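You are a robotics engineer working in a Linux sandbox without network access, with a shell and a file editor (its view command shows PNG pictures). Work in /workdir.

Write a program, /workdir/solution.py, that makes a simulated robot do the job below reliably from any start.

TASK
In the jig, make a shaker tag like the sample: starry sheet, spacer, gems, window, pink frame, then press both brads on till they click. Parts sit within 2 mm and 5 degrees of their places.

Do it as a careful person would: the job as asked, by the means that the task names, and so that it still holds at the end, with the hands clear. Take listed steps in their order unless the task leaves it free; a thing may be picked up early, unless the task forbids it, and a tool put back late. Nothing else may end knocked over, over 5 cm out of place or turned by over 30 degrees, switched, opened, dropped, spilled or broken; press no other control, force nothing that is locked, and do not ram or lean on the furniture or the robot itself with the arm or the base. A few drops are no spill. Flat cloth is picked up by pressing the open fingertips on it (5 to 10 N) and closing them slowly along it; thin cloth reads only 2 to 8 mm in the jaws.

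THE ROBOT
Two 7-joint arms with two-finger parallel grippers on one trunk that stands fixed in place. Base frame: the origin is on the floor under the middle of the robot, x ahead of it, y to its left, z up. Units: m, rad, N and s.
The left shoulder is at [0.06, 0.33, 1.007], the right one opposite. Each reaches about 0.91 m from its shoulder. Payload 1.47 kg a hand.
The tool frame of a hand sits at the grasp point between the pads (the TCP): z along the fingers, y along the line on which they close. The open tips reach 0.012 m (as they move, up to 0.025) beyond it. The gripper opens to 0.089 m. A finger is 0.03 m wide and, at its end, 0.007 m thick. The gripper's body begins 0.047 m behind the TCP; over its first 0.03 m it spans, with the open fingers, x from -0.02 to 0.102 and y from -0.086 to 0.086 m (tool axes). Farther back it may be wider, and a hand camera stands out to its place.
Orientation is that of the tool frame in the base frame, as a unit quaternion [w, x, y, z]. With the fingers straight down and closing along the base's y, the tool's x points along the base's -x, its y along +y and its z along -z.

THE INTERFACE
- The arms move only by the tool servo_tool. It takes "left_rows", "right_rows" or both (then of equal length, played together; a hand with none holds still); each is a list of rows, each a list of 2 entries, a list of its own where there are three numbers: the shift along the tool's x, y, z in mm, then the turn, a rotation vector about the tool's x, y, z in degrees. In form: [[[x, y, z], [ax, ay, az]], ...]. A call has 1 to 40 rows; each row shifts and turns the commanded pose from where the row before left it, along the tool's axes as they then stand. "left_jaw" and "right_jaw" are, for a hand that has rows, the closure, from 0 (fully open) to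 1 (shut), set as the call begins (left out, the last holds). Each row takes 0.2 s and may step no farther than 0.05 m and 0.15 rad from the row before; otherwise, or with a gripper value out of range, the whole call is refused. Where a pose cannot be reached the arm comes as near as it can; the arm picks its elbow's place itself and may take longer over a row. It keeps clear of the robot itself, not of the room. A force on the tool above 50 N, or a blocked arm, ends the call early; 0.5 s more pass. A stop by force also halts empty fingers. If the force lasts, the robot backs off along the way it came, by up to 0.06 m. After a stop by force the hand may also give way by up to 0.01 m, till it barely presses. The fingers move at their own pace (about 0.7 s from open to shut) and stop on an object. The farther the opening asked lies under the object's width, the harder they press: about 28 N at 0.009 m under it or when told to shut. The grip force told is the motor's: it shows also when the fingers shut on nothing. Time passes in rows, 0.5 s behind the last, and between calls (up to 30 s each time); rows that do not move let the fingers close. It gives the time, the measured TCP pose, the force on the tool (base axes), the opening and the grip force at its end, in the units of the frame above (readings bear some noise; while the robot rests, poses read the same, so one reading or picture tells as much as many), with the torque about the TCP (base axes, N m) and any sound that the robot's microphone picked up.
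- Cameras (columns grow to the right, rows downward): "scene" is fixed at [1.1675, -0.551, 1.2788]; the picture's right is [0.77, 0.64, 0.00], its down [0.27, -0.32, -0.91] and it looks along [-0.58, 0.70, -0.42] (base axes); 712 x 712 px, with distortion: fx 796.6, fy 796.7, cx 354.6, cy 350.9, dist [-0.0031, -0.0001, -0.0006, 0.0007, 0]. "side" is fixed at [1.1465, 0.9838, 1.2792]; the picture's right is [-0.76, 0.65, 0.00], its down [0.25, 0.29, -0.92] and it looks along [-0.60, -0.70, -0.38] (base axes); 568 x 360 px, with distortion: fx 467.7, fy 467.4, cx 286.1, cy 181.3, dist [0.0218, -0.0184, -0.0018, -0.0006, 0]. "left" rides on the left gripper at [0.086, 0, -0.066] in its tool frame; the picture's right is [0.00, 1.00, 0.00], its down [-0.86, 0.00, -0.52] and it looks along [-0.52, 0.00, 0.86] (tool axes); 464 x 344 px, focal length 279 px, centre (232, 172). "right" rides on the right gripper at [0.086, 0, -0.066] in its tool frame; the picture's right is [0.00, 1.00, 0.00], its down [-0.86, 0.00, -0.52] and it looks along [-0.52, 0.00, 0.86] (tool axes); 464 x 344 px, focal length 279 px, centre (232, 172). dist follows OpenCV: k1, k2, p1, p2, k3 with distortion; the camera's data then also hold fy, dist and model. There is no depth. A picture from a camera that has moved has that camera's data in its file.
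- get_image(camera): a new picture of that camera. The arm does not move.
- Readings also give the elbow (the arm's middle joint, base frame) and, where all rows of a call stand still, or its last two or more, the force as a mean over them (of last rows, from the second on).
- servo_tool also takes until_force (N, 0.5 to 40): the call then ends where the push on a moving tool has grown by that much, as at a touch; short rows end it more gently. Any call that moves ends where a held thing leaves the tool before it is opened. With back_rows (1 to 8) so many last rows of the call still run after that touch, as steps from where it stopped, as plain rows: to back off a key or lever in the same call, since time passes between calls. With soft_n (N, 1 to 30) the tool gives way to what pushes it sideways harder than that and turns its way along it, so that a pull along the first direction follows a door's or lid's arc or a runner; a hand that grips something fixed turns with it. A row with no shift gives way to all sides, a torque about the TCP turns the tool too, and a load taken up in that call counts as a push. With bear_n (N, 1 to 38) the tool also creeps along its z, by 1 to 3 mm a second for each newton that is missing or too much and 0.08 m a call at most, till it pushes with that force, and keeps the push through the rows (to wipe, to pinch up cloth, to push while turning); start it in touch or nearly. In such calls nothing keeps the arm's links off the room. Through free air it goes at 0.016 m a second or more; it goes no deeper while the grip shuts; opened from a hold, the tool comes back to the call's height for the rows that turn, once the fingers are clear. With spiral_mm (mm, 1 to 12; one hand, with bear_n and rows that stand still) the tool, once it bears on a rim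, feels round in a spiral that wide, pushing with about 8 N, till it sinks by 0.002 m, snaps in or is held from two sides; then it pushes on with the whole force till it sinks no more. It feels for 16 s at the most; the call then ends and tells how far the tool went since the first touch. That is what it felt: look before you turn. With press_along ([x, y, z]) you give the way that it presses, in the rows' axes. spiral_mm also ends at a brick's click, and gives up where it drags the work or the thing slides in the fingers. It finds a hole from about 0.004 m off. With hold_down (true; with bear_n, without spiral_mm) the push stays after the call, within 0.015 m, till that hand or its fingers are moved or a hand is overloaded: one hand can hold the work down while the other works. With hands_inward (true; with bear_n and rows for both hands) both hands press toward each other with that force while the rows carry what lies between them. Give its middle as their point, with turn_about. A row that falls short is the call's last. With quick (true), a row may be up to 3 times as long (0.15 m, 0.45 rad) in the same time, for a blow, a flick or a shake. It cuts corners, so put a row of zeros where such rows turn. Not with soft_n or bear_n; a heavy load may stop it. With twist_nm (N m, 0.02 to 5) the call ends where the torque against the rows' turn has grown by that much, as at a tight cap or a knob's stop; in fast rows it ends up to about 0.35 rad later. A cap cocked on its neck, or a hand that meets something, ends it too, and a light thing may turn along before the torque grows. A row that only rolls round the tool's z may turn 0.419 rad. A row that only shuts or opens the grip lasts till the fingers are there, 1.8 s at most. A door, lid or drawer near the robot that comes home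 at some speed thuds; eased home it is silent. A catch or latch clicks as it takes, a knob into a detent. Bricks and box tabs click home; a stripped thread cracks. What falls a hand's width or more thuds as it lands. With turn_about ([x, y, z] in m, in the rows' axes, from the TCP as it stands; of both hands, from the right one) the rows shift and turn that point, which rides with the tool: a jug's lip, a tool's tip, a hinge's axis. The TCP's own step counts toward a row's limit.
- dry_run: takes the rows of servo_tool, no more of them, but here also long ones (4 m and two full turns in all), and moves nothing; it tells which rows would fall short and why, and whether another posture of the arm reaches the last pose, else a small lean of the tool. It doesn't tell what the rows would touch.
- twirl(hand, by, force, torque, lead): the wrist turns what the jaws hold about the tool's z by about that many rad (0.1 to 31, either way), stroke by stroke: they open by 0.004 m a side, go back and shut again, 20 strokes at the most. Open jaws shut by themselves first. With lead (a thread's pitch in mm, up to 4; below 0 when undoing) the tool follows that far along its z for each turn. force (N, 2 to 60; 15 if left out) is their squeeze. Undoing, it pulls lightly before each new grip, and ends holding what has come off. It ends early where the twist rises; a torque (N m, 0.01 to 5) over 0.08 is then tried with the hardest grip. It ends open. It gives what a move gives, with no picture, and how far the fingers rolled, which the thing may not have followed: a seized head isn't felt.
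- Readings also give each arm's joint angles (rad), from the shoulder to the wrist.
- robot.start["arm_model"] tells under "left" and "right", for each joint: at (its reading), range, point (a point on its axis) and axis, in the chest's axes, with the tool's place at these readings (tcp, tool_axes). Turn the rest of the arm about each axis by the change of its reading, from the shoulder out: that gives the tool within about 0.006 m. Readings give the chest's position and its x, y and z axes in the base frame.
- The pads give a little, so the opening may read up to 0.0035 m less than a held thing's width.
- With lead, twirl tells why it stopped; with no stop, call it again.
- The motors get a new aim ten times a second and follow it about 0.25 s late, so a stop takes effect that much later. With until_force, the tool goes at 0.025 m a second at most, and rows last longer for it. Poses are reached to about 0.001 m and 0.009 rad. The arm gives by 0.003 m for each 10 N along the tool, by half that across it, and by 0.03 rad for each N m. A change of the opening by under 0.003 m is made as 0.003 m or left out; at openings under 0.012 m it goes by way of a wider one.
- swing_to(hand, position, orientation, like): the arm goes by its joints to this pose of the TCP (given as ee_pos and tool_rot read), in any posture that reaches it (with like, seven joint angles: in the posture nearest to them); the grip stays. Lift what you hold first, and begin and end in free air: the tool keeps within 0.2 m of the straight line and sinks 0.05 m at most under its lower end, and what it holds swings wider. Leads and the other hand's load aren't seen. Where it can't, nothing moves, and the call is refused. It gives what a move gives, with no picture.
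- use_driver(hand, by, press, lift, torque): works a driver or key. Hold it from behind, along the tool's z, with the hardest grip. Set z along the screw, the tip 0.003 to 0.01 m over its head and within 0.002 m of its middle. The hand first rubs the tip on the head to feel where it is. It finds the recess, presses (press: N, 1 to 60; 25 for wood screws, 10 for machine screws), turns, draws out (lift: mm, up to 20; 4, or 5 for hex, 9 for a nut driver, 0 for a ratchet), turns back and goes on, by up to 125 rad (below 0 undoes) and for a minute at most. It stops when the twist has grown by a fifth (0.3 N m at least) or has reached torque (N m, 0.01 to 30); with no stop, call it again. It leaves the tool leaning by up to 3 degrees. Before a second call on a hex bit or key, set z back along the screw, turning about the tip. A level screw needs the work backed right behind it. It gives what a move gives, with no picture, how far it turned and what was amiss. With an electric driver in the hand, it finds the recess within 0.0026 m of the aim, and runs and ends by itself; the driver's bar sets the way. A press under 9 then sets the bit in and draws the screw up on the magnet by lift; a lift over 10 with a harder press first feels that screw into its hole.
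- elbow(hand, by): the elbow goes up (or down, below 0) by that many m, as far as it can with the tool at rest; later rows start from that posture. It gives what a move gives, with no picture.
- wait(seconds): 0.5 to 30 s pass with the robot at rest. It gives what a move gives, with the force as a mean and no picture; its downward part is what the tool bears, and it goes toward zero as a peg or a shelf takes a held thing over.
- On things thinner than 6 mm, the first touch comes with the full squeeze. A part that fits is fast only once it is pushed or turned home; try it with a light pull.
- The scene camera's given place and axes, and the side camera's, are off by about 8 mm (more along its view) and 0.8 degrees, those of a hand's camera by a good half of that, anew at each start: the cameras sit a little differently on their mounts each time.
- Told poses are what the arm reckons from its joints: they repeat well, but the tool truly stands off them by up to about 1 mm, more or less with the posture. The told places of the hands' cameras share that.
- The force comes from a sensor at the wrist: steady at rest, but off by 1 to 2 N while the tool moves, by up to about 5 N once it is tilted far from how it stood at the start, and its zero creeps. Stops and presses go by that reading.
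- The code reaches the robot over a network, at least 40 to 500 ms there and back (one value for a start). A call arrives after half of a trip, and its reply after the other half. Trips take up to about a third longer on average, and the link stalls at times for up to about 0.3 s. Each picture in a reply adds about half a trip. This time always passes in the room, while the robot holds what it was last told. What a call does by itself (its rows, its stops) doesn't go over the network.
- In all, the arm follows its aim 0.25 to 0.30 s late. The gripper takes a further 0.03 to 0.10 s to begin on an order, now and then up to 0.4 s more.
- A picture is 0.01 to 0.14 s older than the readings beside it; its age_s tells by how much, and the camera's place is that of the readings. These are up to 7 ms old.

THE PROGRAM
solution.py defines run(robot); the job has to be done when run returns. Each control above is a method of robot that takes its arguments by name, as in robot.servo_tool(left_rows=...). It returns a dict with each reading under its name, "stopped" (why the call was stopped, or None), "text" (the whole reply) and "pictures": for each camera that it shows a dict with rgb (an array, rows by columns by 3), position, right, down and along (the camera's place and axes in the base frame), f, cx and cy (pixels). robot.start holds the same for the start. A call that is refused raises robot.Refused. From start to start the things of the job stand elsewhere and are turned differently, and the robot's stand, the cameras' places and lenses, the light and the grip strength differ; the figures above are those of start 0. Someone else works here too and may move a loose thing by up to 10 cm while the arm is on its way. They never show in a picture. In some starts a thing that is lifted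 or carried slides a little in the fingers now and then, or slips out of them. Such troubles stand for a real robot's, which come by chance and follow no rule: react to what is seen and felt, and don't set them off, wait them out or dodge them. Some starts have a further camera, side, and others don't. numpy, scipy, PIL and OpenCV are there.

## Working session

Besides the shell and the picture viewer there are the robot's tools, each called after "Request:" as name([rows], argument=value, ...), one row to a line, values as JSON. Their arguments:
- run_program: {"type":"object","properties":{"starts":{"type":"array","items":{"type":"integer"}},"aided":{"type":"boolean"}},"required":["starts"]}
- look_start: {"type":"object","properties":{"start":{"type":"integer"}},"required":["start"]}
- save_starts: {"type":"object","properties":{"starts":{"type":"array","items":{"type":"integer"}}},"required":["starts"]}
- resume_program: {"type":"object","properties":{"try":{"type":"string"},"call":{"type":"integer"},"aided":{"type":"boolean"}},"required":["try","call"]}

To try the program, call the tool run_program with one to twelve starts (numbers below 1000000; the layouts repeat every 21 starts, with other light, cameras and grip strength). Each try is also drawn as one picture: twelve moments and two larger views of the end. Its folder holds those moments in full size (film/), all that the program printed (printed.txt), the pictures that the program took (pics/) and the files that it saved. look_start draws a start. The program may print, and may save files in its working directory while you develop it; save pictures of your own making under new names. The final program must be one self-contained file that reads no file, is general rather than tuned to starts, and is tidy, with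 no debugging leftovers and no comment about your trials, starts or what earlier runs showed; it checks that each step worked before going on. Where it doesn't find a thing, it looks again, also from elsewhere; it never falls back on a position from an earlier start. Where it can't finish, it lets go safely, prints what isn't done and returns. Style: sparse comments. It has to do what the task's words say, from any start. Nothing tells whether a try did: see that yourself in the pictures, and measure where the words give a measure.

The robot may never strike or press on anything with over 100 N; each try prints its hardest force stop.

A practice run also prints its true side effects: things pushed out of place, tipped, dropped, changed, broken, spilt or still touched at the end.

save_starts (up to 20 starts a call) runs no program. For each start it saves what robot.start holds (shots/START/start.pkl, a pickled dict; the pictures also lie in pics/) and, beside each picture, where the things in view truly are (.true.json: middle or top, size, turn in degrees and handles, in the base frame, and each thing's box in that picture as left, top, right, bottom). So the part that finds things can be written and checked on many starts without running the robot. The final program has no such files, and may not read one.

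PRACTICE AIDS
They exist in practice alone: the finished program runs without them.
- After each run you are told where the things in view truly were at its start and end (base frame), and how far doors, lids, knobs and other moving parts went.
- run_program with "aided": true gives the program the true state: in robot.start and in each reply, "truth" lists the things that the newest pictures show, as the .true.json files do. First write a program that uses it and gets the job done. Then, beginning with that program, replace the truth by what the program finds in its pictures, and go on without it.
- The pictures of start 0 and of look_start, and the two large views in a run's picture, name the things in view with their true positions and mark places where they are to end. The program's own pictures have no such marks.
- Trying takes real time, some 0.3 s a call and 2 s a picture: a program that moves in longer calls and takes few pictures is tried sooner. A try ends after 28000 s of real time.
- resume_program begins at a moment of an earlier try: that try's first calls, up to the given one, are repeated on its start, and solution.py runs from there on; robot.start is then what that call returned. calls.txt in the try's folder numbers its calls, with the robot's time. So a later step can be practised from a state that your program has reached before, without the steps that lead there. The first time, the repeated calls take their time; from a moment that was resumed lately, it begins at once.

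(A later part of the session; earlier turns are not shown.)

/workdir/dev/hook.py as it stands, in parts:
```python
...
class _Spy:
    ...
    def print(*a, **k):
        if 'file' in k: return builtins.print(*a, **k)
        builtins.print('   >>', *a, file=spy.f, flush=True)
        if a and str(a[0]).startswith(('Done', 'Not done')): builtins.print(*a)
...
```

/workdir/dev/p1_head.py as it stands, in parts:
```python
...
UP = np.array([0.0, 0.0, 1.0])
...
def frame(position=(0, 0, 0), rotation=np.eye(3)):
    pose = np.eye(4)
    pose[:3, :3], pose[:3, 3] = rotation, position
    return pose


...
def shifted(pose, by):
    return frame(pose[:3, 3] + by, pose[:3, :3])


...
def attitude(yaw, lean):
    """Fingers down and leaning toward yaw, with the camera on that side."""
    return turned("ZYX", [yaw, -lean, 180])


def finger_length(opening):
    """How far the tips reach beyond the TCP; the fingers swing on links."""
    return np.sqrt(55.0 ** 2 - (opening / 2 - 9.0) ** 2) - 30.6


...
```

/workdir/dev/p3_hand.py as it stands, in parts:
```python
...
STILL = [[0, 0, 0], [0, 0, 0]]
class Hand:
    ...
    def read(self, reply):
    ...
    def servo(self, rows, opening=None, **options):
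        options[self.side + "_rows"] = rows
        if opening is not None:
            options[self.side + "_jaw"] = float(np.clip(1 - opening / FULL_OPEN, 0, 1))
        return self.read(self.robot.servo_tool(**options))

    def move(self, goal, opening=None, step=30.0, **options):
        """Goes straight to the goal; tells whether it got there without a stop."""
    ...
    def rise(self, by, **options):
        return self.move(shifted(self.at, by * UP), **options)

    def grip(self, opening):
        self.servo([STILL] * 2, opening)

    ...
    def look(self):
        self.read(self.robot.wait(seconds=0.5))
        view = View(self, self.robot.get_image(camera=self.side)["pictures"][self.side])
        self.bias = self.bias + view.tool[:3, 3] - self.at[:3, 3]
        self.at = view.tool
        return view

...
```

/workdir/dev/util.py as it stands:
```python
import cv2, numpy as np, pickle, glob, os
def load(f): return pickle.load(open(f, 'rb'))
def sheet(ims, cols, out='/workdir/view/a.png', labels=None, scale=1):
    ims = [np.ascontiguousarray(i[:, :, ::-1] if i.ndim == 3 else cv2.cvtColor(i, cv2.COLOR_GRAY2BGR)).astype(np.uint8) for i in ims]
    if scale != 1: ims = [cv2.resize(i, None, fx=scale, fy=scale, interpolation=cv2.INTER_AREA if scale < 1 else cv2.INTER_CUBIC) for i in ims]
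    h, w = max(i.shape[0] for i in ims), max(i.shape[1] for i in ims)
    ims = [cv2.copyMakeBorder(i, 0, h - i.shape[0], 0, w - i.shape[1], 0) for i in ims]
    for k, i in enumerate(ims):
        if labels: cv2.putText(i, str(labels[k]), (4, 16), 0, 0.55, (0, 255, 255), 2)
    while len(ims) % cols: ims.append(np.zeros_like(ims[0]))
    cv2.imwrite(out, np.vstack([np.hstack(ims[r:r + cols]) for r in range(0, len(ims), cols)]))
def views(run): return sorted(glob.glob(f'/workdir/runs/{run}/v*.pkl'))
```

```bash
cd /workdir/runs/010_start1; grep -n ">>\|FORCE\|sound\|click" log.txt | cut -c1-230 | grep -v "{'" 
```

```text
15:   >> [-64.33  10.     0.  ] 0.979381443298969
18:   >> [-64.33  58.     0.  ] 0.979381443298969
21:   >> [ -0.11  10.   -50.  ] 0.9484536082474226
24:   >> [-0.11 10.   50.  ] 0.8969072164948454
27:   >> [-0.11 31.    0.  ] 1.0
30:   >> [ -0.11  58.   -50.  ] 0.845360824742268
33:   >> [-0.11 58.   50.  ] 0.8762886597938144
34:   >> cal left [-3.7  -4.55 -2.02 -0.26  0.44  0.01] [639.52  70.55 770.     0.     0.     0.04] 0.28334934662501265
35:   >>      [ 0.05 -0.15  0.16  0.   -0.   -0.  ]
36:   >>      [ 0.12  0.3   0.3  -0.    0.    0.01]
37:   >>      [-0.23  0.21  0.05 -0.   -0.   -0.  ]
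38:   >>      [-0.11 -0.15  0.09  0.   -0.   -0.03]
39:   >>      [-0.03  0.22  0.61  0.   -0.    0.12]
40:   >>      [ 0.01 -0.23  1.18 -0.    0.   -0.11]
41:   >>      [ 0.09 -0.48  1.03 -0.   -0.   -0.07]
47:   >> [ -0.11  10.   -50.  ] 0.8762886597938144
50:   >> [-0.11 10.   50.  ] 0.8969072164948454
53:   >> [-0.11 31.    0.  ] 1.0
56:   >> [ -0.11  58.   -50.  ] 0.845360824742268
59:   >> [-0.11 58.   50.  ] 0.8350515463917526
62:   >> [74.7 10.   0. ] 0.9896907216494846
65:   >> [74.7 58.   0. ] 0.9587628865979382
66:   >> cal right [ 3.6   2.82 -0.41 -0.83 -0.07 -0.08] [639.45  69.72 770.01  -0.     0.    -0.02] 0.31093860559278574
67:   >>      [-0.09  0.28  0.37 -0.   -0.    0.04]
68:   >>      [-0.19 -0.26  0.38  0.   -0.   -0.15]
69:   >>      [ 0.06 -0.    0.2   0.    0.    0.06]
70:   >>      [-1.64  0.71  1.85 -0.   -0.    0.04]
71:   >>      [-0.13 -0.22  0.67  0.    0.    0.  ]
72:   >>      [ 0.03  0.09 -0.   -0.   -0.    0.07]
73:   >>      [ 0.21 -0.2   0.2   0.    0.   -0.06]
74:   >> PUT starry sheet right 0 (np.float64(3.5711017247168684), np.float64(-0.01739335344411963))
77:   >> seen [ 609.12 -191.77  773.12   -0.      0.04    3.74] 0.8495575221238938
80:   >> seen [ 609.33 -191.73  772.97   -0.1     0.1     3.71] 0.8407079646017699
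86:   >> hold change [ 0.04 -0.56 -0.08 -0.1   0.33  0.01] 0.76
90:   >> hold change [ 0.04  0.03  0.05 -0.31 -0.12 -0.04] 0.81
91:   >> align [ 1.11 -0.22  1.12  0.17  0.03 -0.14]
94:   >> hold change [ 0.01  0.04 -0.02 -0.17 -0.01  0.02] 0.79
95:   >> align [-0.48  0.37 -0.09  0.34  0.03 -0.12]
98:   >> hold change [-0.04  0.03 -0.14  0.03  0.1   0.  ] 0.8
99:   >> align [-0.09 -0.71 -0.17  0.32  0.1  -0.12]
102:   >> hold change [ 0.06 -0.06  0.3  -0.12 -0.21 -0.03] 0.74
103:   >> align [ 0.41  0.75 -0.05  0.02 -0.36 -0.14]
106:   >> down False [ 0.12  0.19  3.45 -0.2   0.29 -0.2 ]
108:   >> hold change [ 0.01 -0.    0.44  0.39 -0.21  0.04] 0.73
112:   >> RESULT starry sheet [ 0.01 -0.21  0.43  0.96  0.79 -0.04] 0.7079646017699115
113:   >> PUT spacer left 0 (np.float64(-0.4630626687489877), np.float64(0.03809840543942166))
119:   >> seen [640.73 344.87 784.04  -0.17  -0.21  -1.77] 0.9440993788819876
122:   >> seen [640.61 344.89 784.1   -0.18  -0.17  -1.77] 0.9627329192546584
128:   >> hold change [-0.    0.78  0.08 -0.06  0.06  0.4 ] 0.65
132:   >> hold change [-0.03 -0.02 -0.05  0.09 -0.03 -0.01] 0.7
133:   >> align [ 0.01  0.32  0.02  0.47  0.07 -0.21]
136:   >> hold change [-0.   -0.01 -0.01  0.11 -0.01 -0.01] 0.68
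137:   >> align [-0.23  0.22  0.21 -0.34  0.19  0.31]
140:   >> hold change [ 0.01 -0.02  0.02 -0.02  0.06  0.02] 0.69
141:   >> align [ 0.07  0.05  0.32 -0.04 -0.16 -0.18]
144:   >> hold change [ 0.03  0.01  0.02 -0.1  -0.03  0.02] 0.7
145:   >> align [ 0.05  0.08  0.34  0.06 -0.19 -0.16]
148:   >> down False [ 0.27 -0.56  0.16  0.29 -0.13  0.11]
150:   >> hold change [ 0.14  0.01  0.14 -0.2  -0.05  0.06] 0.7
154:   >> RESULT spacer [ 0.72 -0.3   0.61  0.23 -0.1   0.09] 0.906832298136646
155:   >> PUT red gem left 0 (np.float64(-15.960611202798258), np.float64(-19.96190159456058))
158:   >> seen [583.76 181.02 762.91   0.    -0.    -0.  ] 0.8611111111111112
161:   >> floor -6.489709055299386
166:   >> hold change [-1.23  1.07 -0.9   0.   -0.    0.  ] 0.72
170:   >> hold change [ 0.07 -0.12  0.28  0.    0.    0.  ] 0.61
171:   >> align [-0.4   0.78  1.79  0.12 -0.1   0.31]
174:   >> hold change [0.19 0.01 0.1  0.   0.   0.  ] 0.67
175:   >> align [-0.43 -0.14 -0.39  0.12 -0.08 -0.2 ]
178:   >> hold change [ 0.25  0.01  0.23 -0.    0.    0.  ] 0.72
179:   >> align [-0.22 -0.23  0.72 -0.47  0.3  -0.2 ]
182:   >> hold change [-0.09 -0.08 -0.07  0.    0.   -0.  ] 0.69
183:   >> align [-0.15 -0.27 -0.43  0.12 -0.09  0.33]
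186:   >> down False [ 0.24  0.22  8.79  0.01 -0.01 -0.18]
188:   >> hold change [-0.7   0.26 -0.85  0.   -0.   -0.  ] 0.53
192:   >> RESULT red gem [ 0.92 -0.05 -0.1   0.   -0.    0.  ] 0.5277777777777778
193:   >> PUT gold gem left 0 (np.float64(-13.361717534958458), np.float64(-19.96190159456058))
196:   >> seen [694.28 180.04 763.19   0.     0.    -0.  ] 0.6111111111111112
199:   >> seen [694.6  180.14 763.38   0.     0.     0.  ] 0.5833333333333334
202:   >> floor -6.927952133436065
207:   >> hold change [-1.4   0.09 -1.44 -0.   -0.   -0.  ] 0.56
211:   >> hold change [-0.31  0.11 -0.13  0.    0.   -0.  ] 0.5
212:   >> align [ 0.53 -0.7  -0.08  0.36 -0.34 -0.16]
215:   >> hold change [ 0.04  0.03  0.13 -0.    0.   -0.  ] 0.53
216:   >> align [ 0.01  0.38 -0.28 -0.24  0.04 -0.17]
219:   >> hold change [ 0.11 -0.01  0.04 -0.    0.   -0.  ] 0.44
220:   >> align [ 0.27  0.37  1.18 -0.24  0.06  0.34]
223:   >> hold change [-0.2   0.   -0.22  0.    0.   -0.  ] 0.56
224:   >> align [-0.61 -0.73 -0.7   0.24  0.15 -0.17]
227:   >> down False [ 0.29  0.17  7.32  0.11 -0.36  0.35]
229:   >> hold change [-0.57  0.25 -0.11 -0.    0.    0.  ] 0.22
233:   >> RESULT gold gem [ 0.72  0.22 -0.18  0.   -0.   -0.  ] 0.5833333333333334
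234:   >> PUT green gem left 0 (np.float64(-14.547433147568235), np.float64(-19.96190159456058))
237:   >> seen [639.06 180.54 763.     0.    -0.    -0.  ] 0.9444444444444444
240:   >> floor -6.955399174663285
245:   >> hold change [-1.25  0.28 -0.99  0.   -0.   -0.  ] 0.64
249:   >> hold change [-0.05  0.12 -0.21  0.    0.    0.  ] 0.64
250:   >> align [-0.01 -0.74 -0.28 -0.28  0.06 -0.22]
253:   >> hold change [ 0.08 -0.12  0.12  0.    0.    0.  ] 0.61
254:   >> align [-0.27  0.19 -0.03  0.21  0.15 -0.22]
257:   >> hold change [-0.23  0.05 -0.21  0.    0.   -0.  ] 0.64
258:   >> align [ 0.33 -0.42 -0.34  0.02 -0.19  0.35]
261:   >> hold change [-0.1   0.04 -0.07  0.    0.    0.  ] 0.67
262:   >> align [ 0.1   0.81  0.73  0.02 -0.16 -0.16]
265:   >> down False [-0.12 -0.86  7.54  0.12 -0.02  0.08]
267:   >> hold change [ 0.07  0.1   0.41  0.    0.   -0.  ] 0.28
271:   >> RESULT green gem [ 0.96 -1.49  0.04  0.    0.    0.  ] 0.5833333333333334
272:   >> PUT window right 0 (np.float64(3.6888139547622543), np.float64(-0.01739335344411963))
278:   >> seen [ 603.44 -101.9   773.76   -0.07    0.52    3.78] 0.819672131147541
281:   >> seen [ 603.52 -101.97  773.59   -0.24    0.31    3.74] 0.8360655737704918
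287:   >> hold change [-0.01  0.14 -0.25  0.34 -0.01 -0.16] 0.85
291:   >> hold change [-0.1  -0.05 -0.04  0.51 -0.14 -0.01] 0.93
292:   >> align [ 0.36  0.31 -0.09 -0.32  0.12  0.29]
295:   >> hold change [-0.02  0.02 -0.01 -0.09  0.    0.02] 0.91
296:   >> align [ 0.36  0.39 -0.17  0.05 -0.33 -0.2 ]
299:   >> hold change [ 0.02 -0.    0.05 -0.03 -0.01 -0.01] 0.92
300:   >> align [-0.47 -0.56  0.49 -0.19  0.08  0.31]
303:   >> hold change [-0.01  0.03 -0.04  0.02 -0.02  0.01] 0.92
304:   >> align [ 0.45  0.35 -0.74  0.21  0.32 -0.19]
307:   >> down False [ 0.61  0.06  2.36  0.04 -0.21  0.16]
309:   >> hold change [ 0.09 -0.05  0.44 -0.24 -0.22 -0.02] 0.79
313:   >> RESULT window [ 0.29 -0.5   0.57  0.46 -0.33 -0.07] 0.726775956284153
314:   >> PUT pink frame left 0 (np.float64(-0.4788293268498885), np.float64(0.03809840543942166))
320:   >> seen [640.16 253.27 774.8   -0.14  -0.01  -0.34] 0.9813664596273292
323:   >> seen [640.19 253.23 775.13  -0.14  -0.07  -0.35] 0.9316770186335404
329:   >> hold change [ 0.21  1.07  0.07  0.9  -0.01  0.14] 0.68
333:   >> hold change [ 0.03 -0.    0.03 -0.1   0.02 -0.  ] 0.7
334:   >> align [-0.41 -0.4   0.19 -0.   -0.2  -0.14]
337:   >> hold change [ 0.04 -0.01  0.02  0.12 -0.04 -0.02] 0.68
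338:   >> align [0.36 0.07 0.24 0.33 0.03 0.35]
341:   >> hold change [-0.06 -0.01 -0.01  0.    0.05  0.01] 0.68
342:   >> align [-0.73  0.05 -0.47 -0.39  0.22 -0.13]
345:   >> hold change [ 0.05  0.    0.02  0.05 -0.05  0.  ] 0.68
346:   >> align [ 0.57 -0.21 -0.17 -0.16 -0.23 -0.13]
349:   >> down False [ 0.6   0.44  5.14 -0.19  0.14  0.44]
351:   >> hold change [ 0.11 -0.01  0.09  0.1  -0.03 -0.  ] 0.65
355:   >> RESULT pink frame [ 0.94  0.22  0.93  0.03 -0.15  0.36] 0.8944099378881988
356:   >> PUT brad right 15 (np.float64(6.876881737524519), np.float64(31.97840735844656))
362:   >> seen [ 643.88 -262.73  763.49   -0.     -0.      0.  ] 0.9444444444444444
365:   >> seen [ 643.78 -262.64  763.34   -0.      0.      0.  ] 0.9166666666666666
368:   >> floor -7.232321198856198
373:   >> hold change [-0.05 -0.12 -0.18 -0.    0.    0.  ] 0.72
377:   >> hold change [ 0.14  0.23  0.25 -0.   -0.    0.  ] 0.56
378:   >> align [ 0.1   1.    0.18 -0.22 -0.17  0.14]
381:   >> hold change [ 0.06 -0.07  0.08 -0.   -0.    0.  ] 0.64
382:   >> align [-0.57 -0.23  0.32  0.02  0.29  0.19]
385:   >> hold change [ 0.02 -0.08 -0.01  0.    0.    0.  ] 0.58
386:   >> align [ 0.59 -0.54  0.18 -0.08 -0.15 -0.33]
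389:   >> hold change [ 0.2   0.03  0.39 -0.   -0.    0.  ] 0.56
390:   >> align [-0.62  0.38  0.    0.18 -0.04  0.  ]
393:   >> down False [ 0.24 -0.13  3.36 -0.16 -0.07 -0.09]
395:   >> hold change [ 0.01 -0.14 -0.09 -0.   -0.   -0.  ] 0.58
397:   >> press [ 0.99  0.28  3.36 -0.16 -0.07 -0.09]
399:   >> press [ 1.6   0.62  2.97  0.16 -0.24 -0.05]
401:   >> hold change [-0.02 -0.07 -0.12 -0.   -0.    0.  ] 0.64
405:   >> RESULT brad [-0.49  0.15  0.34 -0.   -0.    0.  ] 0.6111111111111112
```

View /workdir/runs/010_start1/film.png

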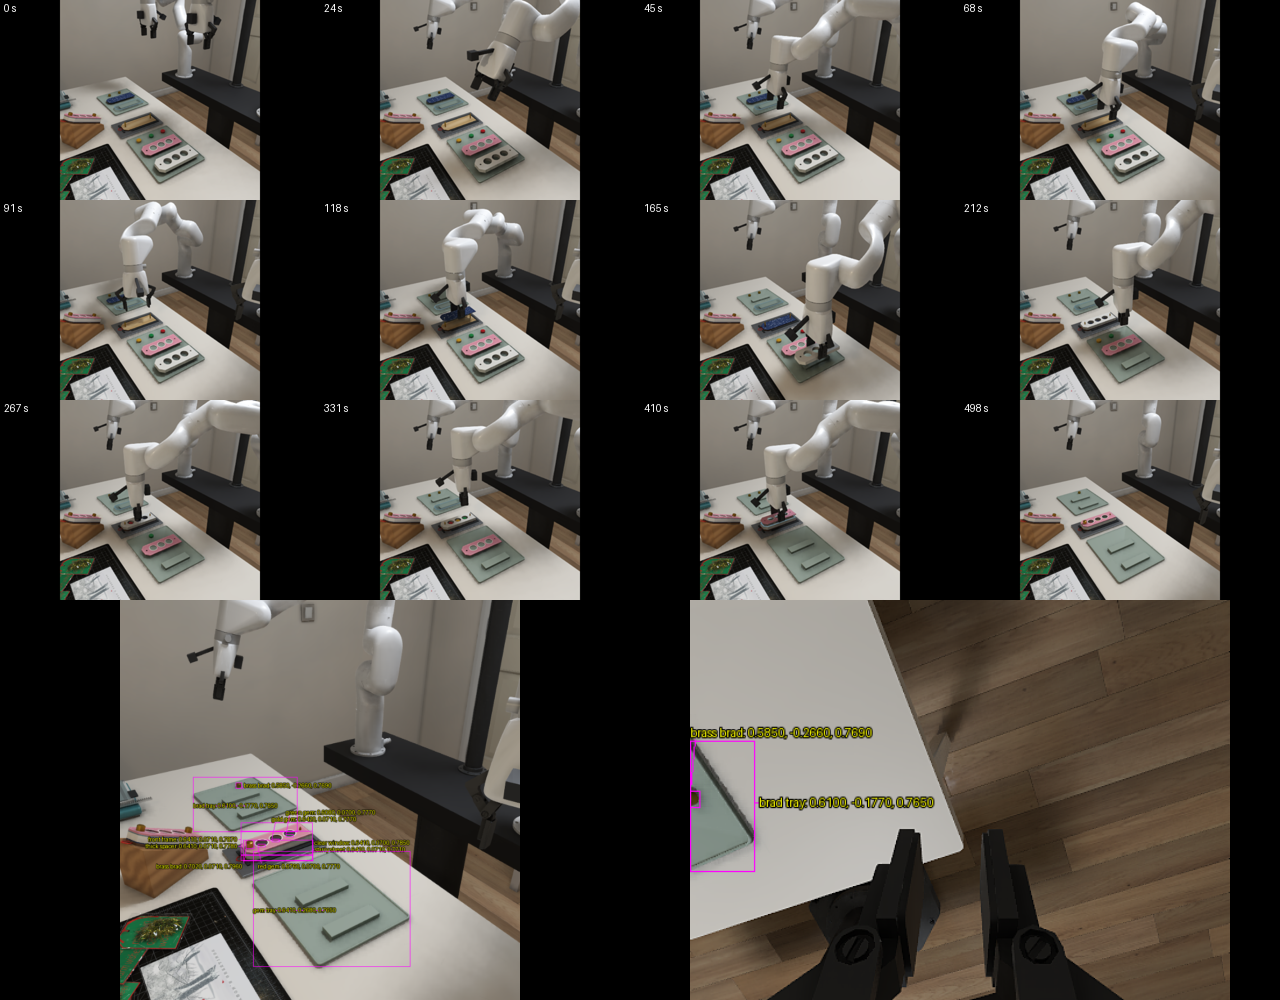

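```bash
cd /workdir/runs/010_start1; sed -n '366,407p' log.txt | grep -v "IMG\|>>" | cut -c1-330; echo; sed -n '80,112p' log.txt | grep -v "IMG\|>>" | cut -c1-250; grep -c . calls.txt; tail -22 calls.txt | cut -c1-150; cd /workdir/dev; python - <<'E'
from util import *
V=views('010_start1'); print([v[-7:-4] for v in V])
E
```

```text
304 servo r t442 644.1 -263.8 813.6 F [0.1, 0.1, 0.2] o25.9 g0 q 0.1 0.4 0.0 2.0 0.0 0.4 -0.0 
305 servo r t448 643.6 -263.9 790.3 F [0.1, 0.0, 0.2] o25.9 g0 q 0.1 0.5 0.0 2.0 0.0 0.4 -0.0 {'until_force': 3} stopped in row 23 (right hand): FORCE
306 servo r t449 643.2 -263.3 791.8 F [0.3, -0.3, -0.1] o25.9 g0 q 0.1 0.5 -0.0 2.0 -0.0 0.4 0.0 
307 servo r t450 643.2 -263.0 791.9 F [0.0, 0.1, -0.2] o14.8 g26 q 0.1 0.5 -0.0 2.0 -0.0 0.4 0.0 {'jaw': 0.94}
308 servo r t452 642.9 -263.8 836.5 F [0.0, -0.2, -0.6] o14.8 g26 q 0.1 0.4 -0.0 2.0 -0.0 0.5 0.0 
311 servo r t457 701.4 68.1 841.4 F [0.5, -0.1, 0.2] o14.8 g26 q 0.5 1.0 0.1 1.0 -0.1 0.9 0.1 
312 servo r t459 699.0 68.8 827.1 F [0.1, 0.0, -0.1] o14.8 g26 q 0.5 1.0 0.1 1.0 -0.1 0.9 0.1 
315 servo r t462 700.1 68.5 827.2 F [0.0, -0.1, 0.0] o14.8 g26 q 0.5 1.0 0.1 1.0 -0.1 0.9 0.1 
318 servo r t465 699.5 67.5 827.2 F [0.0, -0.1, -0.2] o14.8 g26 q 0.5 1.0 0.1 1.0 -0.1 0.9 0.1 
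321 servo r t468 699.4 69.1 826.4 F [-0.1, -0.6, -0.3] o14.8 g26 q 0.5 1.0 0.1 1.0 -0.1 0.9 0.1 
324 servo r t471 699.0 67.9 826.5 F [0.2, -0.4, -0.3] o14.8 g26 q 0.5 1.0 0.1 1.0 -0.1 0.9 0.1 
325 servo r t474 699.5 68.4 819.2 F [0.0, 0.0, 0.5] o14.8 g26 q 0.5 1.0 0.1 1.0 -0.1 0.8 0.1 {'until_force': 3} stopped in row 12 (right hand): FORCE
328 servo r t480 700.2 68.8 819.2 F [-0.1, -0.3, 1.1] o14.8 g26 q 0.5 1.0 0.1 1.0 -0.1 0.9 0.1 {'until_force': 10} stopped in row 19 (right hand): FORCE
329 servo r t487 700.6 69.2 818.8 F [-7.7, -4.3, 15.9] o14.8 g26 q 0.5 1.0 0.1 1.0 -0.1 0.8 0.1 {'until_force': 20}
332 servo r t491 700.4 69.0 819.0 F [-0.2, -0.5, -0.2] o22.0 g0 q 0.5 1.0 0.1 1.0 -0.1 0.8 0.1 {'jaw': 0.75}
333 servo r t492 700.8 68.7 826.7 F [0.2, -0.3, -0.4] o22.0 g0 q 0.5 1.0 0.1 1.0 -0.1 0.9 0.1 
336 servo r t496 700.4 68.3 876.9 F [-0.3, -0.3, -0.2] o22.0 g0 q 0.5 1.0 0.1 1.0 -0.1 1.0 0.1 
337 swing r t498 520.2 -521.7 980.4 F [0.4, 0.1, -0.3] o22.0 g0 q -0.3 -0.1 -0.1 2.2 0.0 0.8 -0.1 

64 servo r t107 610.5 -192.5 809.5 F [-0.1, -0.1, 0.0] o70.0 g0 q 0.2 0.5 0.1 1.8 -0.0 0.8 0.2 
65 servo r t110 609.4 -192.7 788.2 F [0.0, -0.2, 0.0] o70.0 g0 q 0.2 0.6 0.1 1.8 -0.0 0.8 0.2 {'until_force': 4}
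66 servo r t112 609.7 -192.6 788.6 F [0.0, -0.1, 0.1] o56.0 g18 q 0.2 0.6 0.1 1.8 -0.0 0.8 0.2 {'jaw': 0.4}
67 servo r t114 609.0 -192.3 829.0 F [0.2, 0.0, -0.2] o56.0 g18 q 0.2 0.5 0.1 1.8 -0.0 0.9 0.2 
70 servo r t118 639.9 69.5 830.4 F [-0.1, -0.4, -0.1] o56.0 g18 q 0.6 1.0 0.1 0.9 -0.1 1.2 0.6 
71 servo r t119 638.9 68.6 816.6 F [0.0, 0.1, 0.0] o56.0 g18 q 0.6 1.0 0.1 0.9 -0.1 1.2 0.6 
74 servo r t122 640.6 69.6 816.0 F [-0.2, 0.1, 0.2] o56.0 g18 q 0.6 1.0 0.1 0.9 -0.1 1.2 0.6 
77 servo r t125 639.7 68.5 815.6 F [0.1, -0.2, 0.1] o56.0 g17 q 0.6 1.0 0.1 0.9 -0.1 1.2 0.6 
80 servo r t128 639.3 69.9 815.6 F [0.2, -0.1, 0.0] o56.0 g18 q 0.6 1.0 0.1 0.9 -0.1 1.2 0.6 
83 servo r t131 639.6 68.1 815.2 F [-0.1, 0.1, 0.1] o56.0 g17 q 0.6 1.0 0.1 0.9 -0.1 1.2 0.6 
84 servo r t138 639.9 69.2 790.5 F [0.0, -0.1, 0.8] o56.0 g18 q 0.6 1.1 0.1 0.9 -0.1 1.2 0.6 {'until_force': 3} stopped in row 29 (right hand): FORCE
87 servo r t141 639.9 69.2 790.5 F [0.0, -0.3, 0.3] o62.8 g0 q 0.6 1.1 0.1 0.9 -0.1 1.2 0.6 {'jaw': 0.29}
88 servo r t143 639.8 69.1 833.9 F [-0.2, -0.4, 0.2] o62.8 g0 q 0.6 1.0 0.1 0.9 -0.1 1.3 0.6 
337
316 463.2 s wait
317 463.5 s get_image
318 464.8 s servo_tool
319 466.1 s wait
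320 466.5 s get_image
321 467.7 s servo_tool
322 469.0 s wait
323 469.3 s get_image
324 470.6 s servo_tool
325 473.8 s servo_tool
326 475.2 s wait
327 475.6 s get_image
328 480.3 s servo_tool
329 486.8 s servo_tool
330 488.1 s wait
331 488.5 s get_image
332 490.9 s servo_tool
333 492.4 s servo_tool
334 493.7 s wait
335 494.1 s get_image
336 495.6 s servo_tool
337 498.1 s swing_to
['006', '012', '015', '018', '021', '024', '027', '030', '033', '039', '042', '045', '048', '051', '054', '057', '060', '063', '069', '073', '076', '079', '082', '086', '090', '096', '099', '105', '109', '112', '115', '118', '122', '126', '129', '136', '140', '143', '146', '149', '153', '157', '160', '163', '170', '174', '177', '180', '183', '187', '191', '194', '201', '205', '208', '211', '214', '218', '222', '228', '231', '237', '241', '244', '247', '250', '254', '258', '264', '267', '273', '277', '280', '283', '286', '290', '294', '300', '303', '310', '314', '317', '320', '323', '327', '331', '335']
```

```bash
cd /workdir; cat > dev/exp.py <<'E'
def run(robot):
    print(list(robot.start.keys()))
    def show(r, tag=''):
        extra = [l for l in r['text'].split('\n') if not l.startswith(('left_', 'right_', 'chest', 'time_s')) and 'joints allow' not in l]
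        print(tag, r['time_s'], r['right_ee_pos'], r['right_contact_force'], r['right_torque'], r['right_opening'], extra, {k: v for k, v in r.items() if 'sound' in k or k == 'stopped'})
    r = robot.wait(seconds=0.5); show(r)
    w, x, y, z = r['right_tool_rot']; R = Rotation.from_quat([x, y, z, w]).as_matrix()
    down = (R.T @ -UP).tolist()
    for f in (8, 15, 22, 30, 38):
        r = robot.servo_tool(right_rows=[STILL] * 10, bear_n=f, press_along=down); show(r, f)
        show(robot.wait(seconds=0.5), 'w')
    robot.servo_tool(right_rows=[STILL] * 2, right_jaw=0.7)
    show(robot.servo_tool(right_rows=[[(R.T @ UP * 10).tolist(), [0, 0, 0]]] * 4))
E
cat dev/p1_head.py dev/p2_vision.py dev/p3_hand.py dev/exp.py > solution.py
```

```text
(no output)
```

Request:
resume_program(try="010_start1", call=326)

```text
start 1: the program ran to its end; ended at 503 s after 13 calls; force stops 0; side effects: none; picture: runs/011_start1/film.png
truly, at the start (base frame, m): starry sheet middle [0.61, -0.192, 0.773], turned -86.0 degrees; thick spacer middle [0.641, 0.343, 0.778], turned -90.0 degrees; clear window middle [0.605, -0.102, 0.773], turned -86.0 degrees; front frame middle [0.641, 0.253, 0.773], turned -90.0 degrees; red gem middle [0.585, 0.18, 0.768], turned -90.0 degrees; gold gem middle [0.695, 0.179, 0.768], turned -90.0 degrees; green gem middle [0.64, 0.18, 0.768], turned -90.0 degrees; brass brad middle [0.585, -0.266, 0.769], turned -86.0 degrees; brass brad middle [0.645, -0.262, 0.769], turned -86.0 degrees; brad tray middle [0.609, -0.177, 0.765], turned -86.0 degrees; tag back middle [0.651, 0.07, 0.78], turned -90.0 degrees; tag jig middle [0.645, 0.07, 0.764], turned -90.0 degrees; gem tray middle [0.641, 0.268, 0.765], turned -90.0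 degrees
truly, at the end (base frame, m): starry sheet middle [0.639, 0.069, 0.771], turned -90.0 degrees; thick spacer middle [0.64, 0.069, 0.778], turned -90.0 degrees; clear window middle [0.64, 0.069, 0.785], turned -90.0 degrees; front frame middle [0.64, 0.069, 0.787], turned -90.0 degrees; red gem middle [0.675, 0.069, 0.777], turned -96.0 degrees; gold gem middle [0.641, 0.069, 0.777], turned -100.0 degrees; green gem middle [0.607, 0.068, 0.777], turned -100.0 degrees; brass brad middle [0.585, -0.266, 0.769], turned -86.0 degrees; brass brad middle [0.701, 0.069, 0.796], turned -68.0 degrees; tag back middle [0.651, 0.069, 0.78], turned -90.0 degrees; tag jig middle [0.645, 0.07, 0.764], turned -90.0 degrees; sample tag middle [0.858, 0.017, 0.825], turned -63.0 degrees; gem tray middle [0.641, 0.268, 0.765], turned -90.0 degrees; gift tag middle [0.926, 0.173, 0.769], turned -124.0 degrees; brad tray middle [0.61, -0.177, 0.765], turned -86.0 degrees; cover of the winter card middle [0.898, 0.33, 0.763], turned to -0.0 degrees (shut 0.0, open 170.0)
truly, parts that move: cover of the winter card turns from 0 (shut) to 170 (open) degrees: -0 at the start, -0 to -0 on the way, -0 at the end; press cover plate turns from 0 (shut) to 108 (open) degrees: 0 at the start, 0 to 0 on the way, 0 at the end; press bed slides from 0 (shut) to 250 (open) mm: 0 at the start, 0 to 0 on the way, 0 at the end
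['stopped', 'text', 'time_s', 'left_ee_pos', 'left_tool_rot', 'left_contact_force', 'left_mean force', 'left_torque', 'left_opening', 'left_grip_force', 'left_joint angles', 'left_elbow', 'right_ee_pos', 'right_tool_rot', 'right_contact_force', 'right_mean force', 'right_torque', 'right_opening', 'right_grip_force', 'right_joint angles', 'right_elbow', 'chest position', 'chest axes', 'pictures', 'arm_model']
 476.6 [0.6995, 0.0682, 0.8193] [-0.1, -0.1, 0.1] [0.0, -0.01, 0.0] 0.0148 [] {'stopped': None}
8 479.4 [0.7004, 0.0687, 0.8191] [-3.2, -1.6, 7.5] [-0.03, 0.06, 0.0] 0.0148 [] {'stopped': None}
w 480.7 [0.7004, 0.0687, 0.8191] [-3.0, -1.5, 7.4] [-0.01, 0.08, 0.0] 0.0148 [] {'stopped': None}
15 483.6 [0.7006, 0.069, 0.8189] [-6.5, -3.3, 14.4] [-0.07, 0.12, 0.01] 0.0148 [] {'stopped': None}
w 485.0 [0.7006, 0.069, 0.8189] [-6.5, -3.1, 14.8] [-0.07, 0.13, 0.0] 0.0148 [] {'stopped': None}
22 487.9 [0.7015, 0.0698, 0.8158] [-6.5, -4.3, 18.4] [-0.06, 0.16, 0.0] 0.0148 [] {'stopped': None}
w 489.2 [0.7015, 0.0699, 0.8158] [-6.5, -4.3, 18.2] [-0.05, 0.13, 0.0] 0.0148 [] {'stopped': None}
30 492.1 [0.7016, 0.0699, 0.8156] [-13.5, -8.5, 30.9] [-0.16, 0.41, 0.02] 0.0148 [] {'stopped': None}
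w 493.5 [0.7016, 0.0699, 0.8156] [-13.5, -8.5, 30.8] [-0.16, 0.39, 0.01] 0.0148 [] {'stopped': None}
38 496.4 [0.7017, 0.07, 0.8154] [-17.5, -11.3, 37.7] [-0.22, 0.56, 0.04] 0.0148 [] {'stopped': None}
w 497.9 [0.7018, 0.07, 0.8154] [-17.5, -11.2, 37.6] [-0.23, 0.54, 0.05] 0.0148 [] {'stopped': None}
 502.4 [0.6992, 0.068, 0.82] [0.0, -0.3, -0.2] [0.04, 0.0, 0.01] 0.0268 [] {'stopped': None}
```

```bash
cd /workdir; cat > dev/exp.py <<'E'
def run(robot):
    def show(r, tag=''):
        extra = [l for l in r['text'].split('\n') if not l.startswith(('left_', 'right_', 'chest', 'time_s')) and 'joints allow' not in l]
        print(tag, r['time_s'], r['right_ee_pos'], r['right_contact_force'], r['right_torque'], r['right_opening'], extra, {k: v for k, v in r.items() if 'sound' in k})
    h = Hand(robot, 'right'); h.look()
    def tips(p, yaw, lean):
        R = attitude(yaw, lean); return frame(p - R @ (-15, 0, finger_length(0)), R)
    h.rise(20); h.grip(0)
    g = tips(np.array([700.45, 69.7, 808]), 32, 15)
    h.move(g); h.move(g); v = h.look(); print(h.at[:3, 3], g[:3, 3])
    h.move(shifted(g, -15 * UP), step=1, until_force=3); print(h.at[:3, 3])
    down = (h.at[:3, :3].T @ -UP).tolist()
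    for f in (8, 15, 22, 30, 38):
        show(h.servo([STILL] * 10, bear_n=f, press_along=down, soft_n=2), f)
    show(h.servo([[(h.at[:3, :3].T @ UP * 10).tolist(), [0, 0, 0]]] * 6))
E
cat dev/p1_head.py dev/p2_vision.py dev/p3_hand.py dev/exp.py > solution.py
```

```text
(no output)
```

Request:
resume_program(try="010_start1", call=333)

```text
start 1: the program ran to its end; ended at 521 s after 15 calls; force stops 0; side effects: none; picture: runs/012_start1/film.png
truly, at the start (base frame, m): starry sheet middle [0.61, -0.192, 0.773], turned -86.0 degrees; thick spacer middle [0.641, 0.343, 0.778], turned -90.0 degrees; clear window middle [0.605, -0.102, 0.773], turned -86.0 degrees; front frame middle [0.641, 0.253, 0.773], turned -90.0 degrees; red gem middle [0.585, 0.18, 0.768], turned -90.0 degrees; gold gem middle [0.695, 0.179, 0.768], turned -90.0 degrees; green gem middle [0.64, 0.18, 0.768], turned -90.0 degrees; brass brad middle [0.585, -0.266, 0.769], turned -86.0 degrees; brass brad middle [0.645, -0.262, 0.769], turned -86.0 degrees; brad tray middle [0.609, -0.177, 0.765], turned -86.0 degrees; tag back middle [0.651, 0.07, 0.78], turned -90.0 degrees; tag jig middle [0.645, 0.07, 0.764], turned -90.0 degrees; gem tray middle [0.641, 0.268, 0.765], turned -90.0 degrees
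truly, at the end (base frame, m): starry sheet middle [0.64, 0.07, 0.771], turned -90.0 degrees; thick spacer middle [0.641, 0.07, 0.778], turned -90.0 degrees; clear window middle [0.641, 0.07, 0.785], turned -90.0 degrees; front frame middle [0.641, 0.07, 0.787], turned -90.0 degrees; red gem middle [0.676, 0.07, 0.777], turned -96.0 degrees; gold gem middle [0.642, 0.071, 0.777], turned -100.0 degrees; green gem middle [0.608, 0.069, 0.777], turned -100.0 degrees; brass brad middle [0.585, -0.266, 0.769], turned -86.0 degrees; brass brad middle [0.701, 0.07, 0.795], turned -64.0 degrees; tag back middle [0.651, 0.07, 0.78], turned -90.0 degrees; tag jig middle [0.645, 0.07, 0.764], turned -90.0 degrees; sample tag middle [0.858, 0.017, 0.825], turned -63.0 degrees; gem tray middle [0.641, 0.268, 0.765], turned -90.0 degrees; gift tag middle [0.926, 0.173, 0.769], turned -124.0 degrees; brad tray middle [0.61, -0.177, 0.765], turned -86.0 degrees; cover of the winter card middle [0.898, 0.33, 0.763], turned to -0.0 degrees (shut 0.0, open 170.0)
truly, parts that move: cover of the winter card turns from 0 (shut) to 170 (open) degrees: -0 at the start, -0 to -0 on the way, -0 at the end
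[708.09779131  74.01406988 834.30425225] [707.54441488  74.13308243 834.73477694]
[707.89779131  73.91406988 829.00425225]
8 507.2 [0.7091, 0.0735, 0.8287] [0.2, 0.1, 7.5] [-0.04, 0.06, 0.0] 0.0 [] {}
15 510.0 [0.7094, 0.0737, 0.8284] [-0.8, -1.1, 14.8] [-0.08, 0.14, 0.01] 0.0 [] {}
22 512.9 [0.7096, 0.0739, 0.8279] [-0.4, -0.6, 21.5] [-0.09, 0.16, 0.0] 0.0 [] {}
30 515.8 [0.7097, 0.0738, 0.8267] [1.9, 0.8, 29.9] [-0.1, 0.23, 0.03] 0.0 ['heard: snap'] {}
38 519.1 [0.71, 0.0739, 0.827] [-0.8, -0.5, 3.1] [-0.02, 0.15, 0.01] 0.0 ['stops so far: 1', 'stopped in row 10 (right hand): the arm was blocked; the commanded pose is now the measured one'] {}
 521.2 [0.7097, 0.0732, 0.8854] [0.2, 0.1, -0.5] [-0.02, 0.04, 0.0] 0.0 ['stops so far: 1'] {}
```

```bash
cd /workdir/dev; python - <<'E'
from util import *
n=['006','063','069','082','086','090','105','118','129','136','146','157','163','228','237','250','258','277','290','294','303','314','327','335']
sheet([load(f'/workdir/runs/010_start1/v{k}.pkl')['rgb'] for k in n],4,labels=n,scale=0.85)
E
```

```text
(no output)
```

View /workdir/view/a.png

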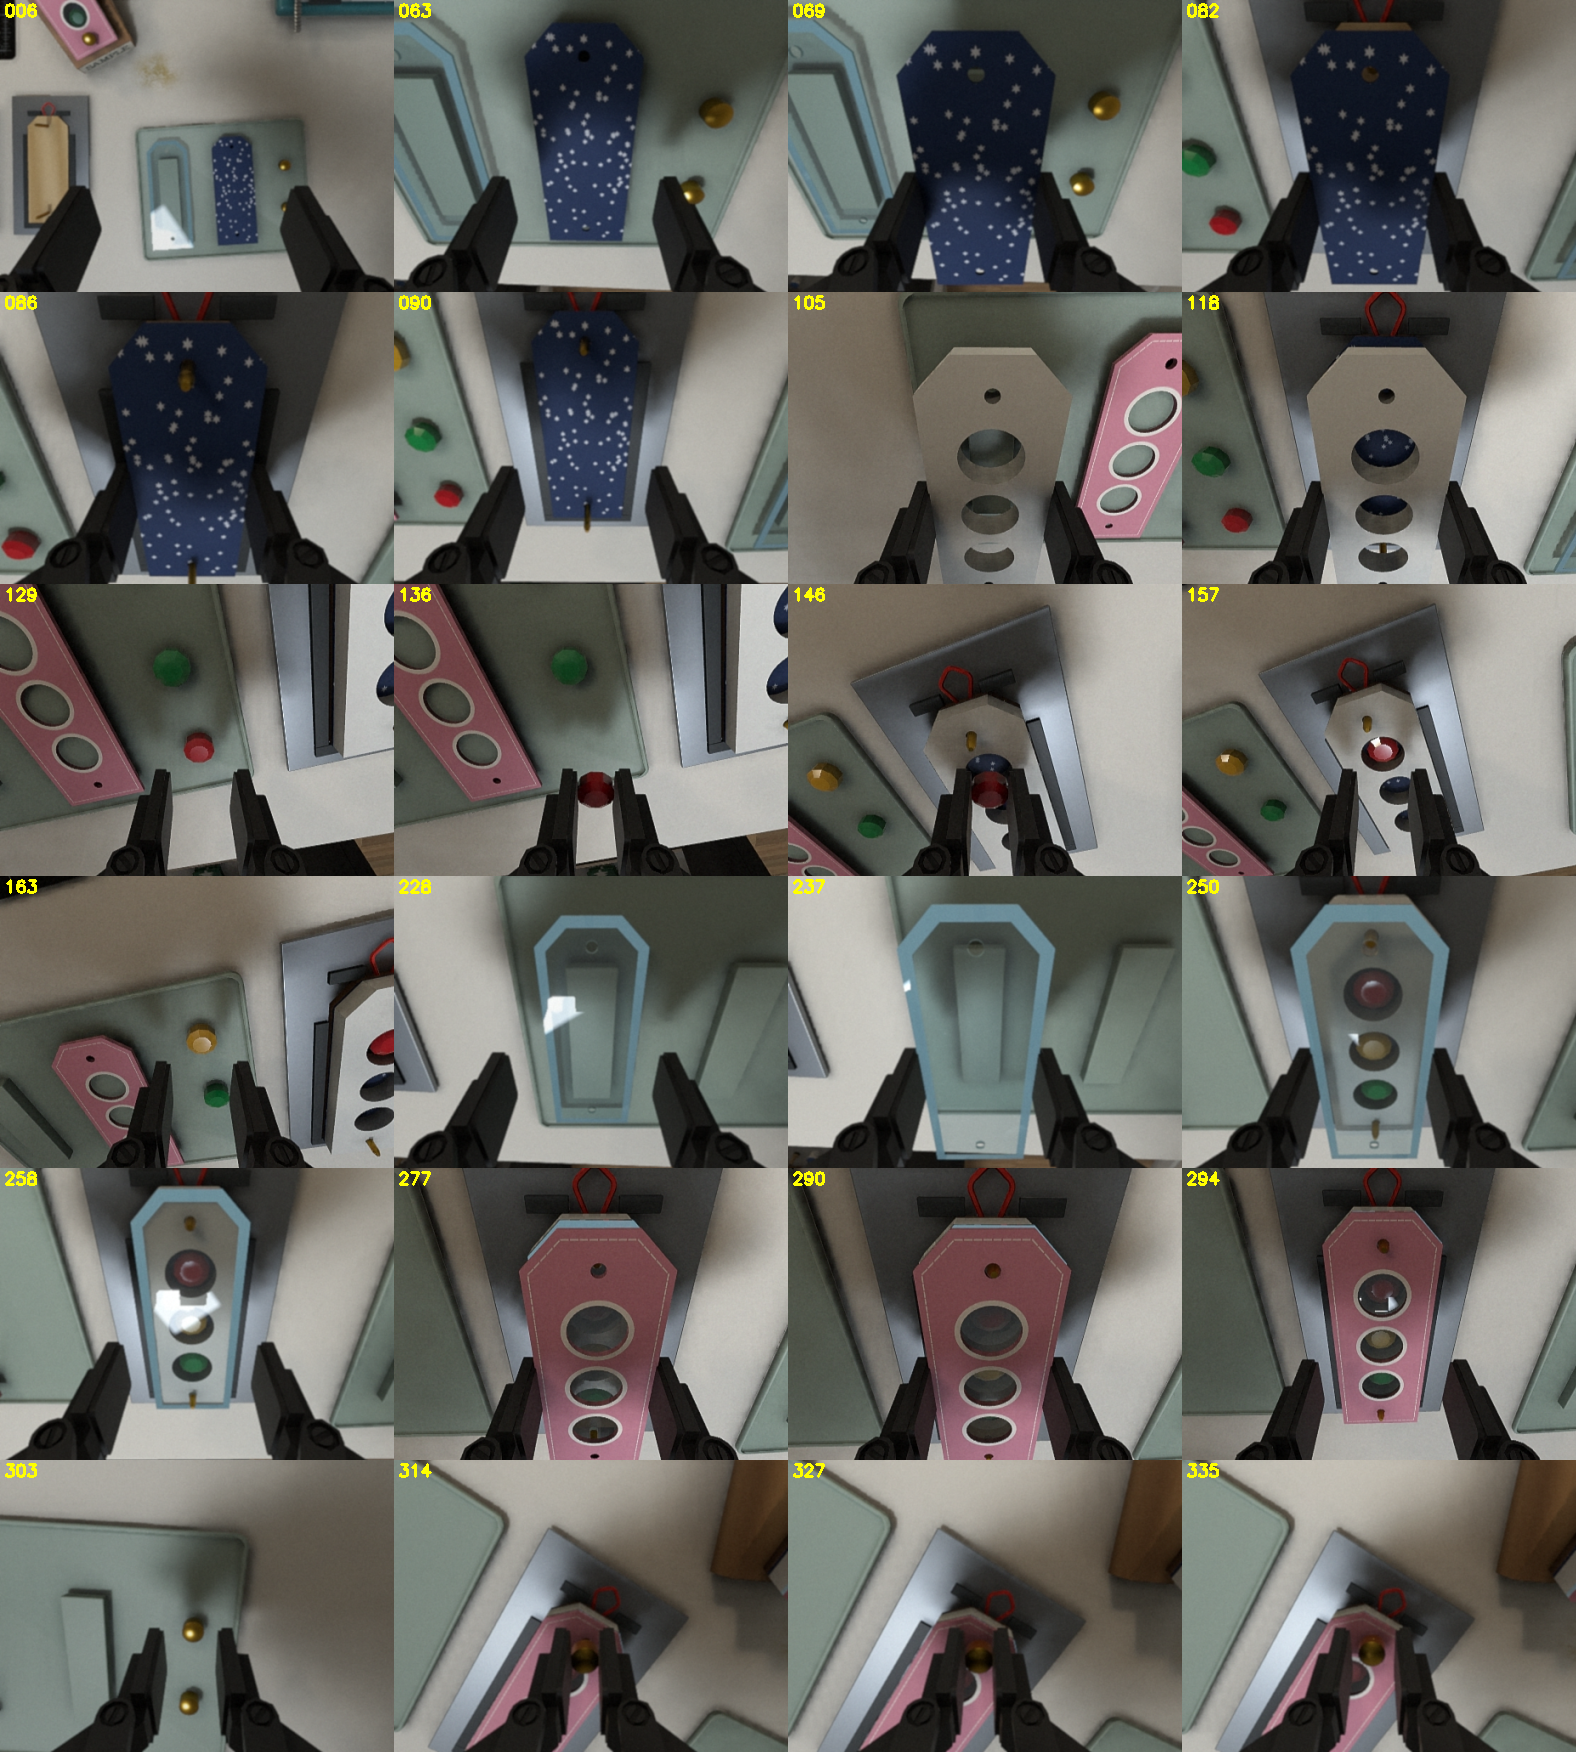

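```bash
cd /workdir; cat > dev/exp.py <<'E'
def run(robot):
    np.set_printoptions(precision=2, suppress=True, linewidth=200)
    h = Hand(robot, 'right'); h.look()
    home = shifted(h.at, [0.6, 0.4, 0]) if h.opening < 30 else shifted(h.at, [0.4, 0.7, 0])
    for d in [(0, 0), (1, 0), (-1, 0), (0, 1), (0, -1), (1.7, 0), (-1.7, 0), (0, 1.7), (0, -1.7), (2.5, 0), (-2.5, 0), (0, 2.5), (0, -2.5)]:
        g = shifted(home, [*d, 0])
        h.move(g, step=3)
        e0 = h.at[:3, 3] - g[:3, 3]
        h.read(robot.wait(seconds=1.5)); e1 = h.at[:3, 3] - g[:3, 3]
        free = h.move(shifted(g, -10 * UP), step=0.7, until_force=2.5)
        print(d, 'err', e0, e1, 'free' if free else 'STOP', h.at[:3, 3] - home[:3, 3], h.force)
        h.rise(home[2, 3] - h.at[2, 3] + 1, step=3)
E
cat dev/p1_head.py dev/p2_vision.py dev/p3_hand.py dev/exp.py > solution.py
```

```text
(no output)
```

Request:
resume_program(try="010_start1", call=324)

```text
start 1: the program ran to its end; ended at 574 s after 54 calls; force stops 0; side effects: shake brad1 is still touched; picture: runs/013_start1/film.png
truly, at the start (base frame, m): starry sheet middle [0.61, -0.192, 0.773], turned -86.0 degrees; thick spacer middle [0.641, 0.343, 0.778], turned -90.0 degrees; clear window middle [0.605, -0.102, 0.773], turned -86.0 degrees; front frame middle [0.641, 0.253, 0.773], turned -90.0 degrees; red gem middle [0.585, 0.18, 0.768], turned -90.0 degrees; gold gem middle [0.695, 0.179, 0.768], turned -90.0 degrees; green gem middle [0.64, 0.18, 0.768], turned -90.0 degrees; brass brad middle [0.585, -0.266, 0.769], turned -86.0 degrees; brass brad middle [0.645, -0.262, 0.769], turned -86.0 degrees; brad tray middle [0.609, -0.177, 0.765], turned -86.0 degrees; tag back middle [0.651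, 0.07, 0.78], turned -90.0 degrees; tag jig middle [0.645, 0.07, 0.764], turned -90.0 degrees; gem tray middle [0.641, 0.268, 0.765], turned -90.0 degrees
truly, at the end (base frame, m): starry sheet middle [0.64, 0.07, 0.771], turned -91.0 degrees; thick spacer middle [0.641, 0.07, 0.778], turned -90.0 degrees; clear window middle [0.64, 0.07, 0.785], turned -90.0 degrees; front frame middle [0.64, 0.07, 0.787], turned -90.0 degrees; red gem middle [0.676, 0.069, 0.777], turned -96.0 degrees; gold gem middle [0.642, 0.07, 0.777], turned -100.0 degrees; green gem middle [0.608, 0.069, 0.777], turned -100.0 degrees; brass brad middle [0.585, -0.266, 0.769], turned -86.0 degrees; brass brad middle [0.702, 0.067, 0.804], turned -62.0 degrees; tag back middle [0.651, 0.07, 0.78], turned -91.0 degrees; tag jig middle [0.645, 0.07, 0.764], turned -90.0 degrees; sample tag middle [0.858, 0.017, 0.825], turned -63.0 degrees; gem tray middle [0.641, 0.268, 0.765], turned -90.0 degrees; gift tag middle [0.926, 0.173, 0.769], turned -124.0 degrees; brad tray middle [0.61, -0.177, 0.765], turned -86.0 degrees; cover of the winter card middle [0.898, 0.33, 0.763], turned to -0.0 degrees (shut 0.0, open 170.0)
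truly, parts that move: cover of the winter card turns from 0 (shut) to 170 (open) degrees: -0 at the start, -0 to -0 on the way, -0 at the end; press cover plate turns from 0 (shut) to 108 (open) degrees: 0 at the start, 0 to 0 on the way, 0 at the end; press bed slides from 0 (shut) to 250 (open) mm: 0 at the start, 0 to 0 on the way, 0 at the end
(0, 0) err [ 0.   0.4 -0.2] [0.1 0.3 0.1] STOP [-0.3 -0.3 -7. ] [ 0.  -0.3  0.7]
(1, 0) err [ 0.2  0.3 -0.3] [ 0.2  0.2 -0.3] STOP [ 0.6  0.1 -7. ] [-0.4 -0.1  0.6]
(-1, 0) err [ 0.6  0.5 -0.2] [ 0.7  0.4 -0.1] STOP [-0.3 -0.3 -7.2] [ 0.  -0.1  0.7]
(0, 1) err [-0.1 -0.4 -0.4] [ 0.  -0.5 -0.2] STOP [-0.4  1.  -6.9] [ 0.1 -0.2  0.7]
(0, -1) err [-0.3  0.1 -0.4] [-0.3  0.1 -0.6] STOP [-0.1 -0.8 -7.3] [0.2 0.1 0.8]
(1.7, 0) err [-0.1  0.5 -0.3] [-0.2  0.2 -0.6] STOP [ 1.6  0.1 -2.2] [-0.2  0.   0. ]
(-1.7, 0) err [ 0.  -0.7  0.5] [ 0.1 -0.6  0.5] STOP [-1.4 -0.  -5.7] [ 1.2  0.1 -0.4]
(0, 1.7) err [-0.1  0.2  0.4] [-0.1  0.1  0.3] STOP [-0.3  1.7 -2.2] [ 0.1 -0.1  0.5]
(0, -1.7) err [ 0.7 -0.2 -0.4] [ 0.5  0.2 -0.4] STOP [-0.1 -1.  -7. ] [0.1 0.7 0.1]
(2.5, 0) err [-0.6  0.8 -0.7] [-0.6  0.5 -0.4] STOP [ 1.9  0.6 -2.1] [-0.2  0.1  0.4]
(-2.5, 0) err [-0.2 -0.  -0.3] [-0.2  0.1 -0.2] STOP [-2.7  0.1 -2.2] [ 0.1  0.  -0.1]
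(0, 2.5) err [ 0.  -0.1  0.3] [-0.1 -0.3  0.2] STOP [ 0.   2.3 -2.1] [-0.2  0.   0.3]
(0, -2.5) err [0.1 0.3 0.3] [0.2 0.2 0.5] STOP [ 0.1 -2.5 -2. ] [-0.3 -0.1  0.5]
```

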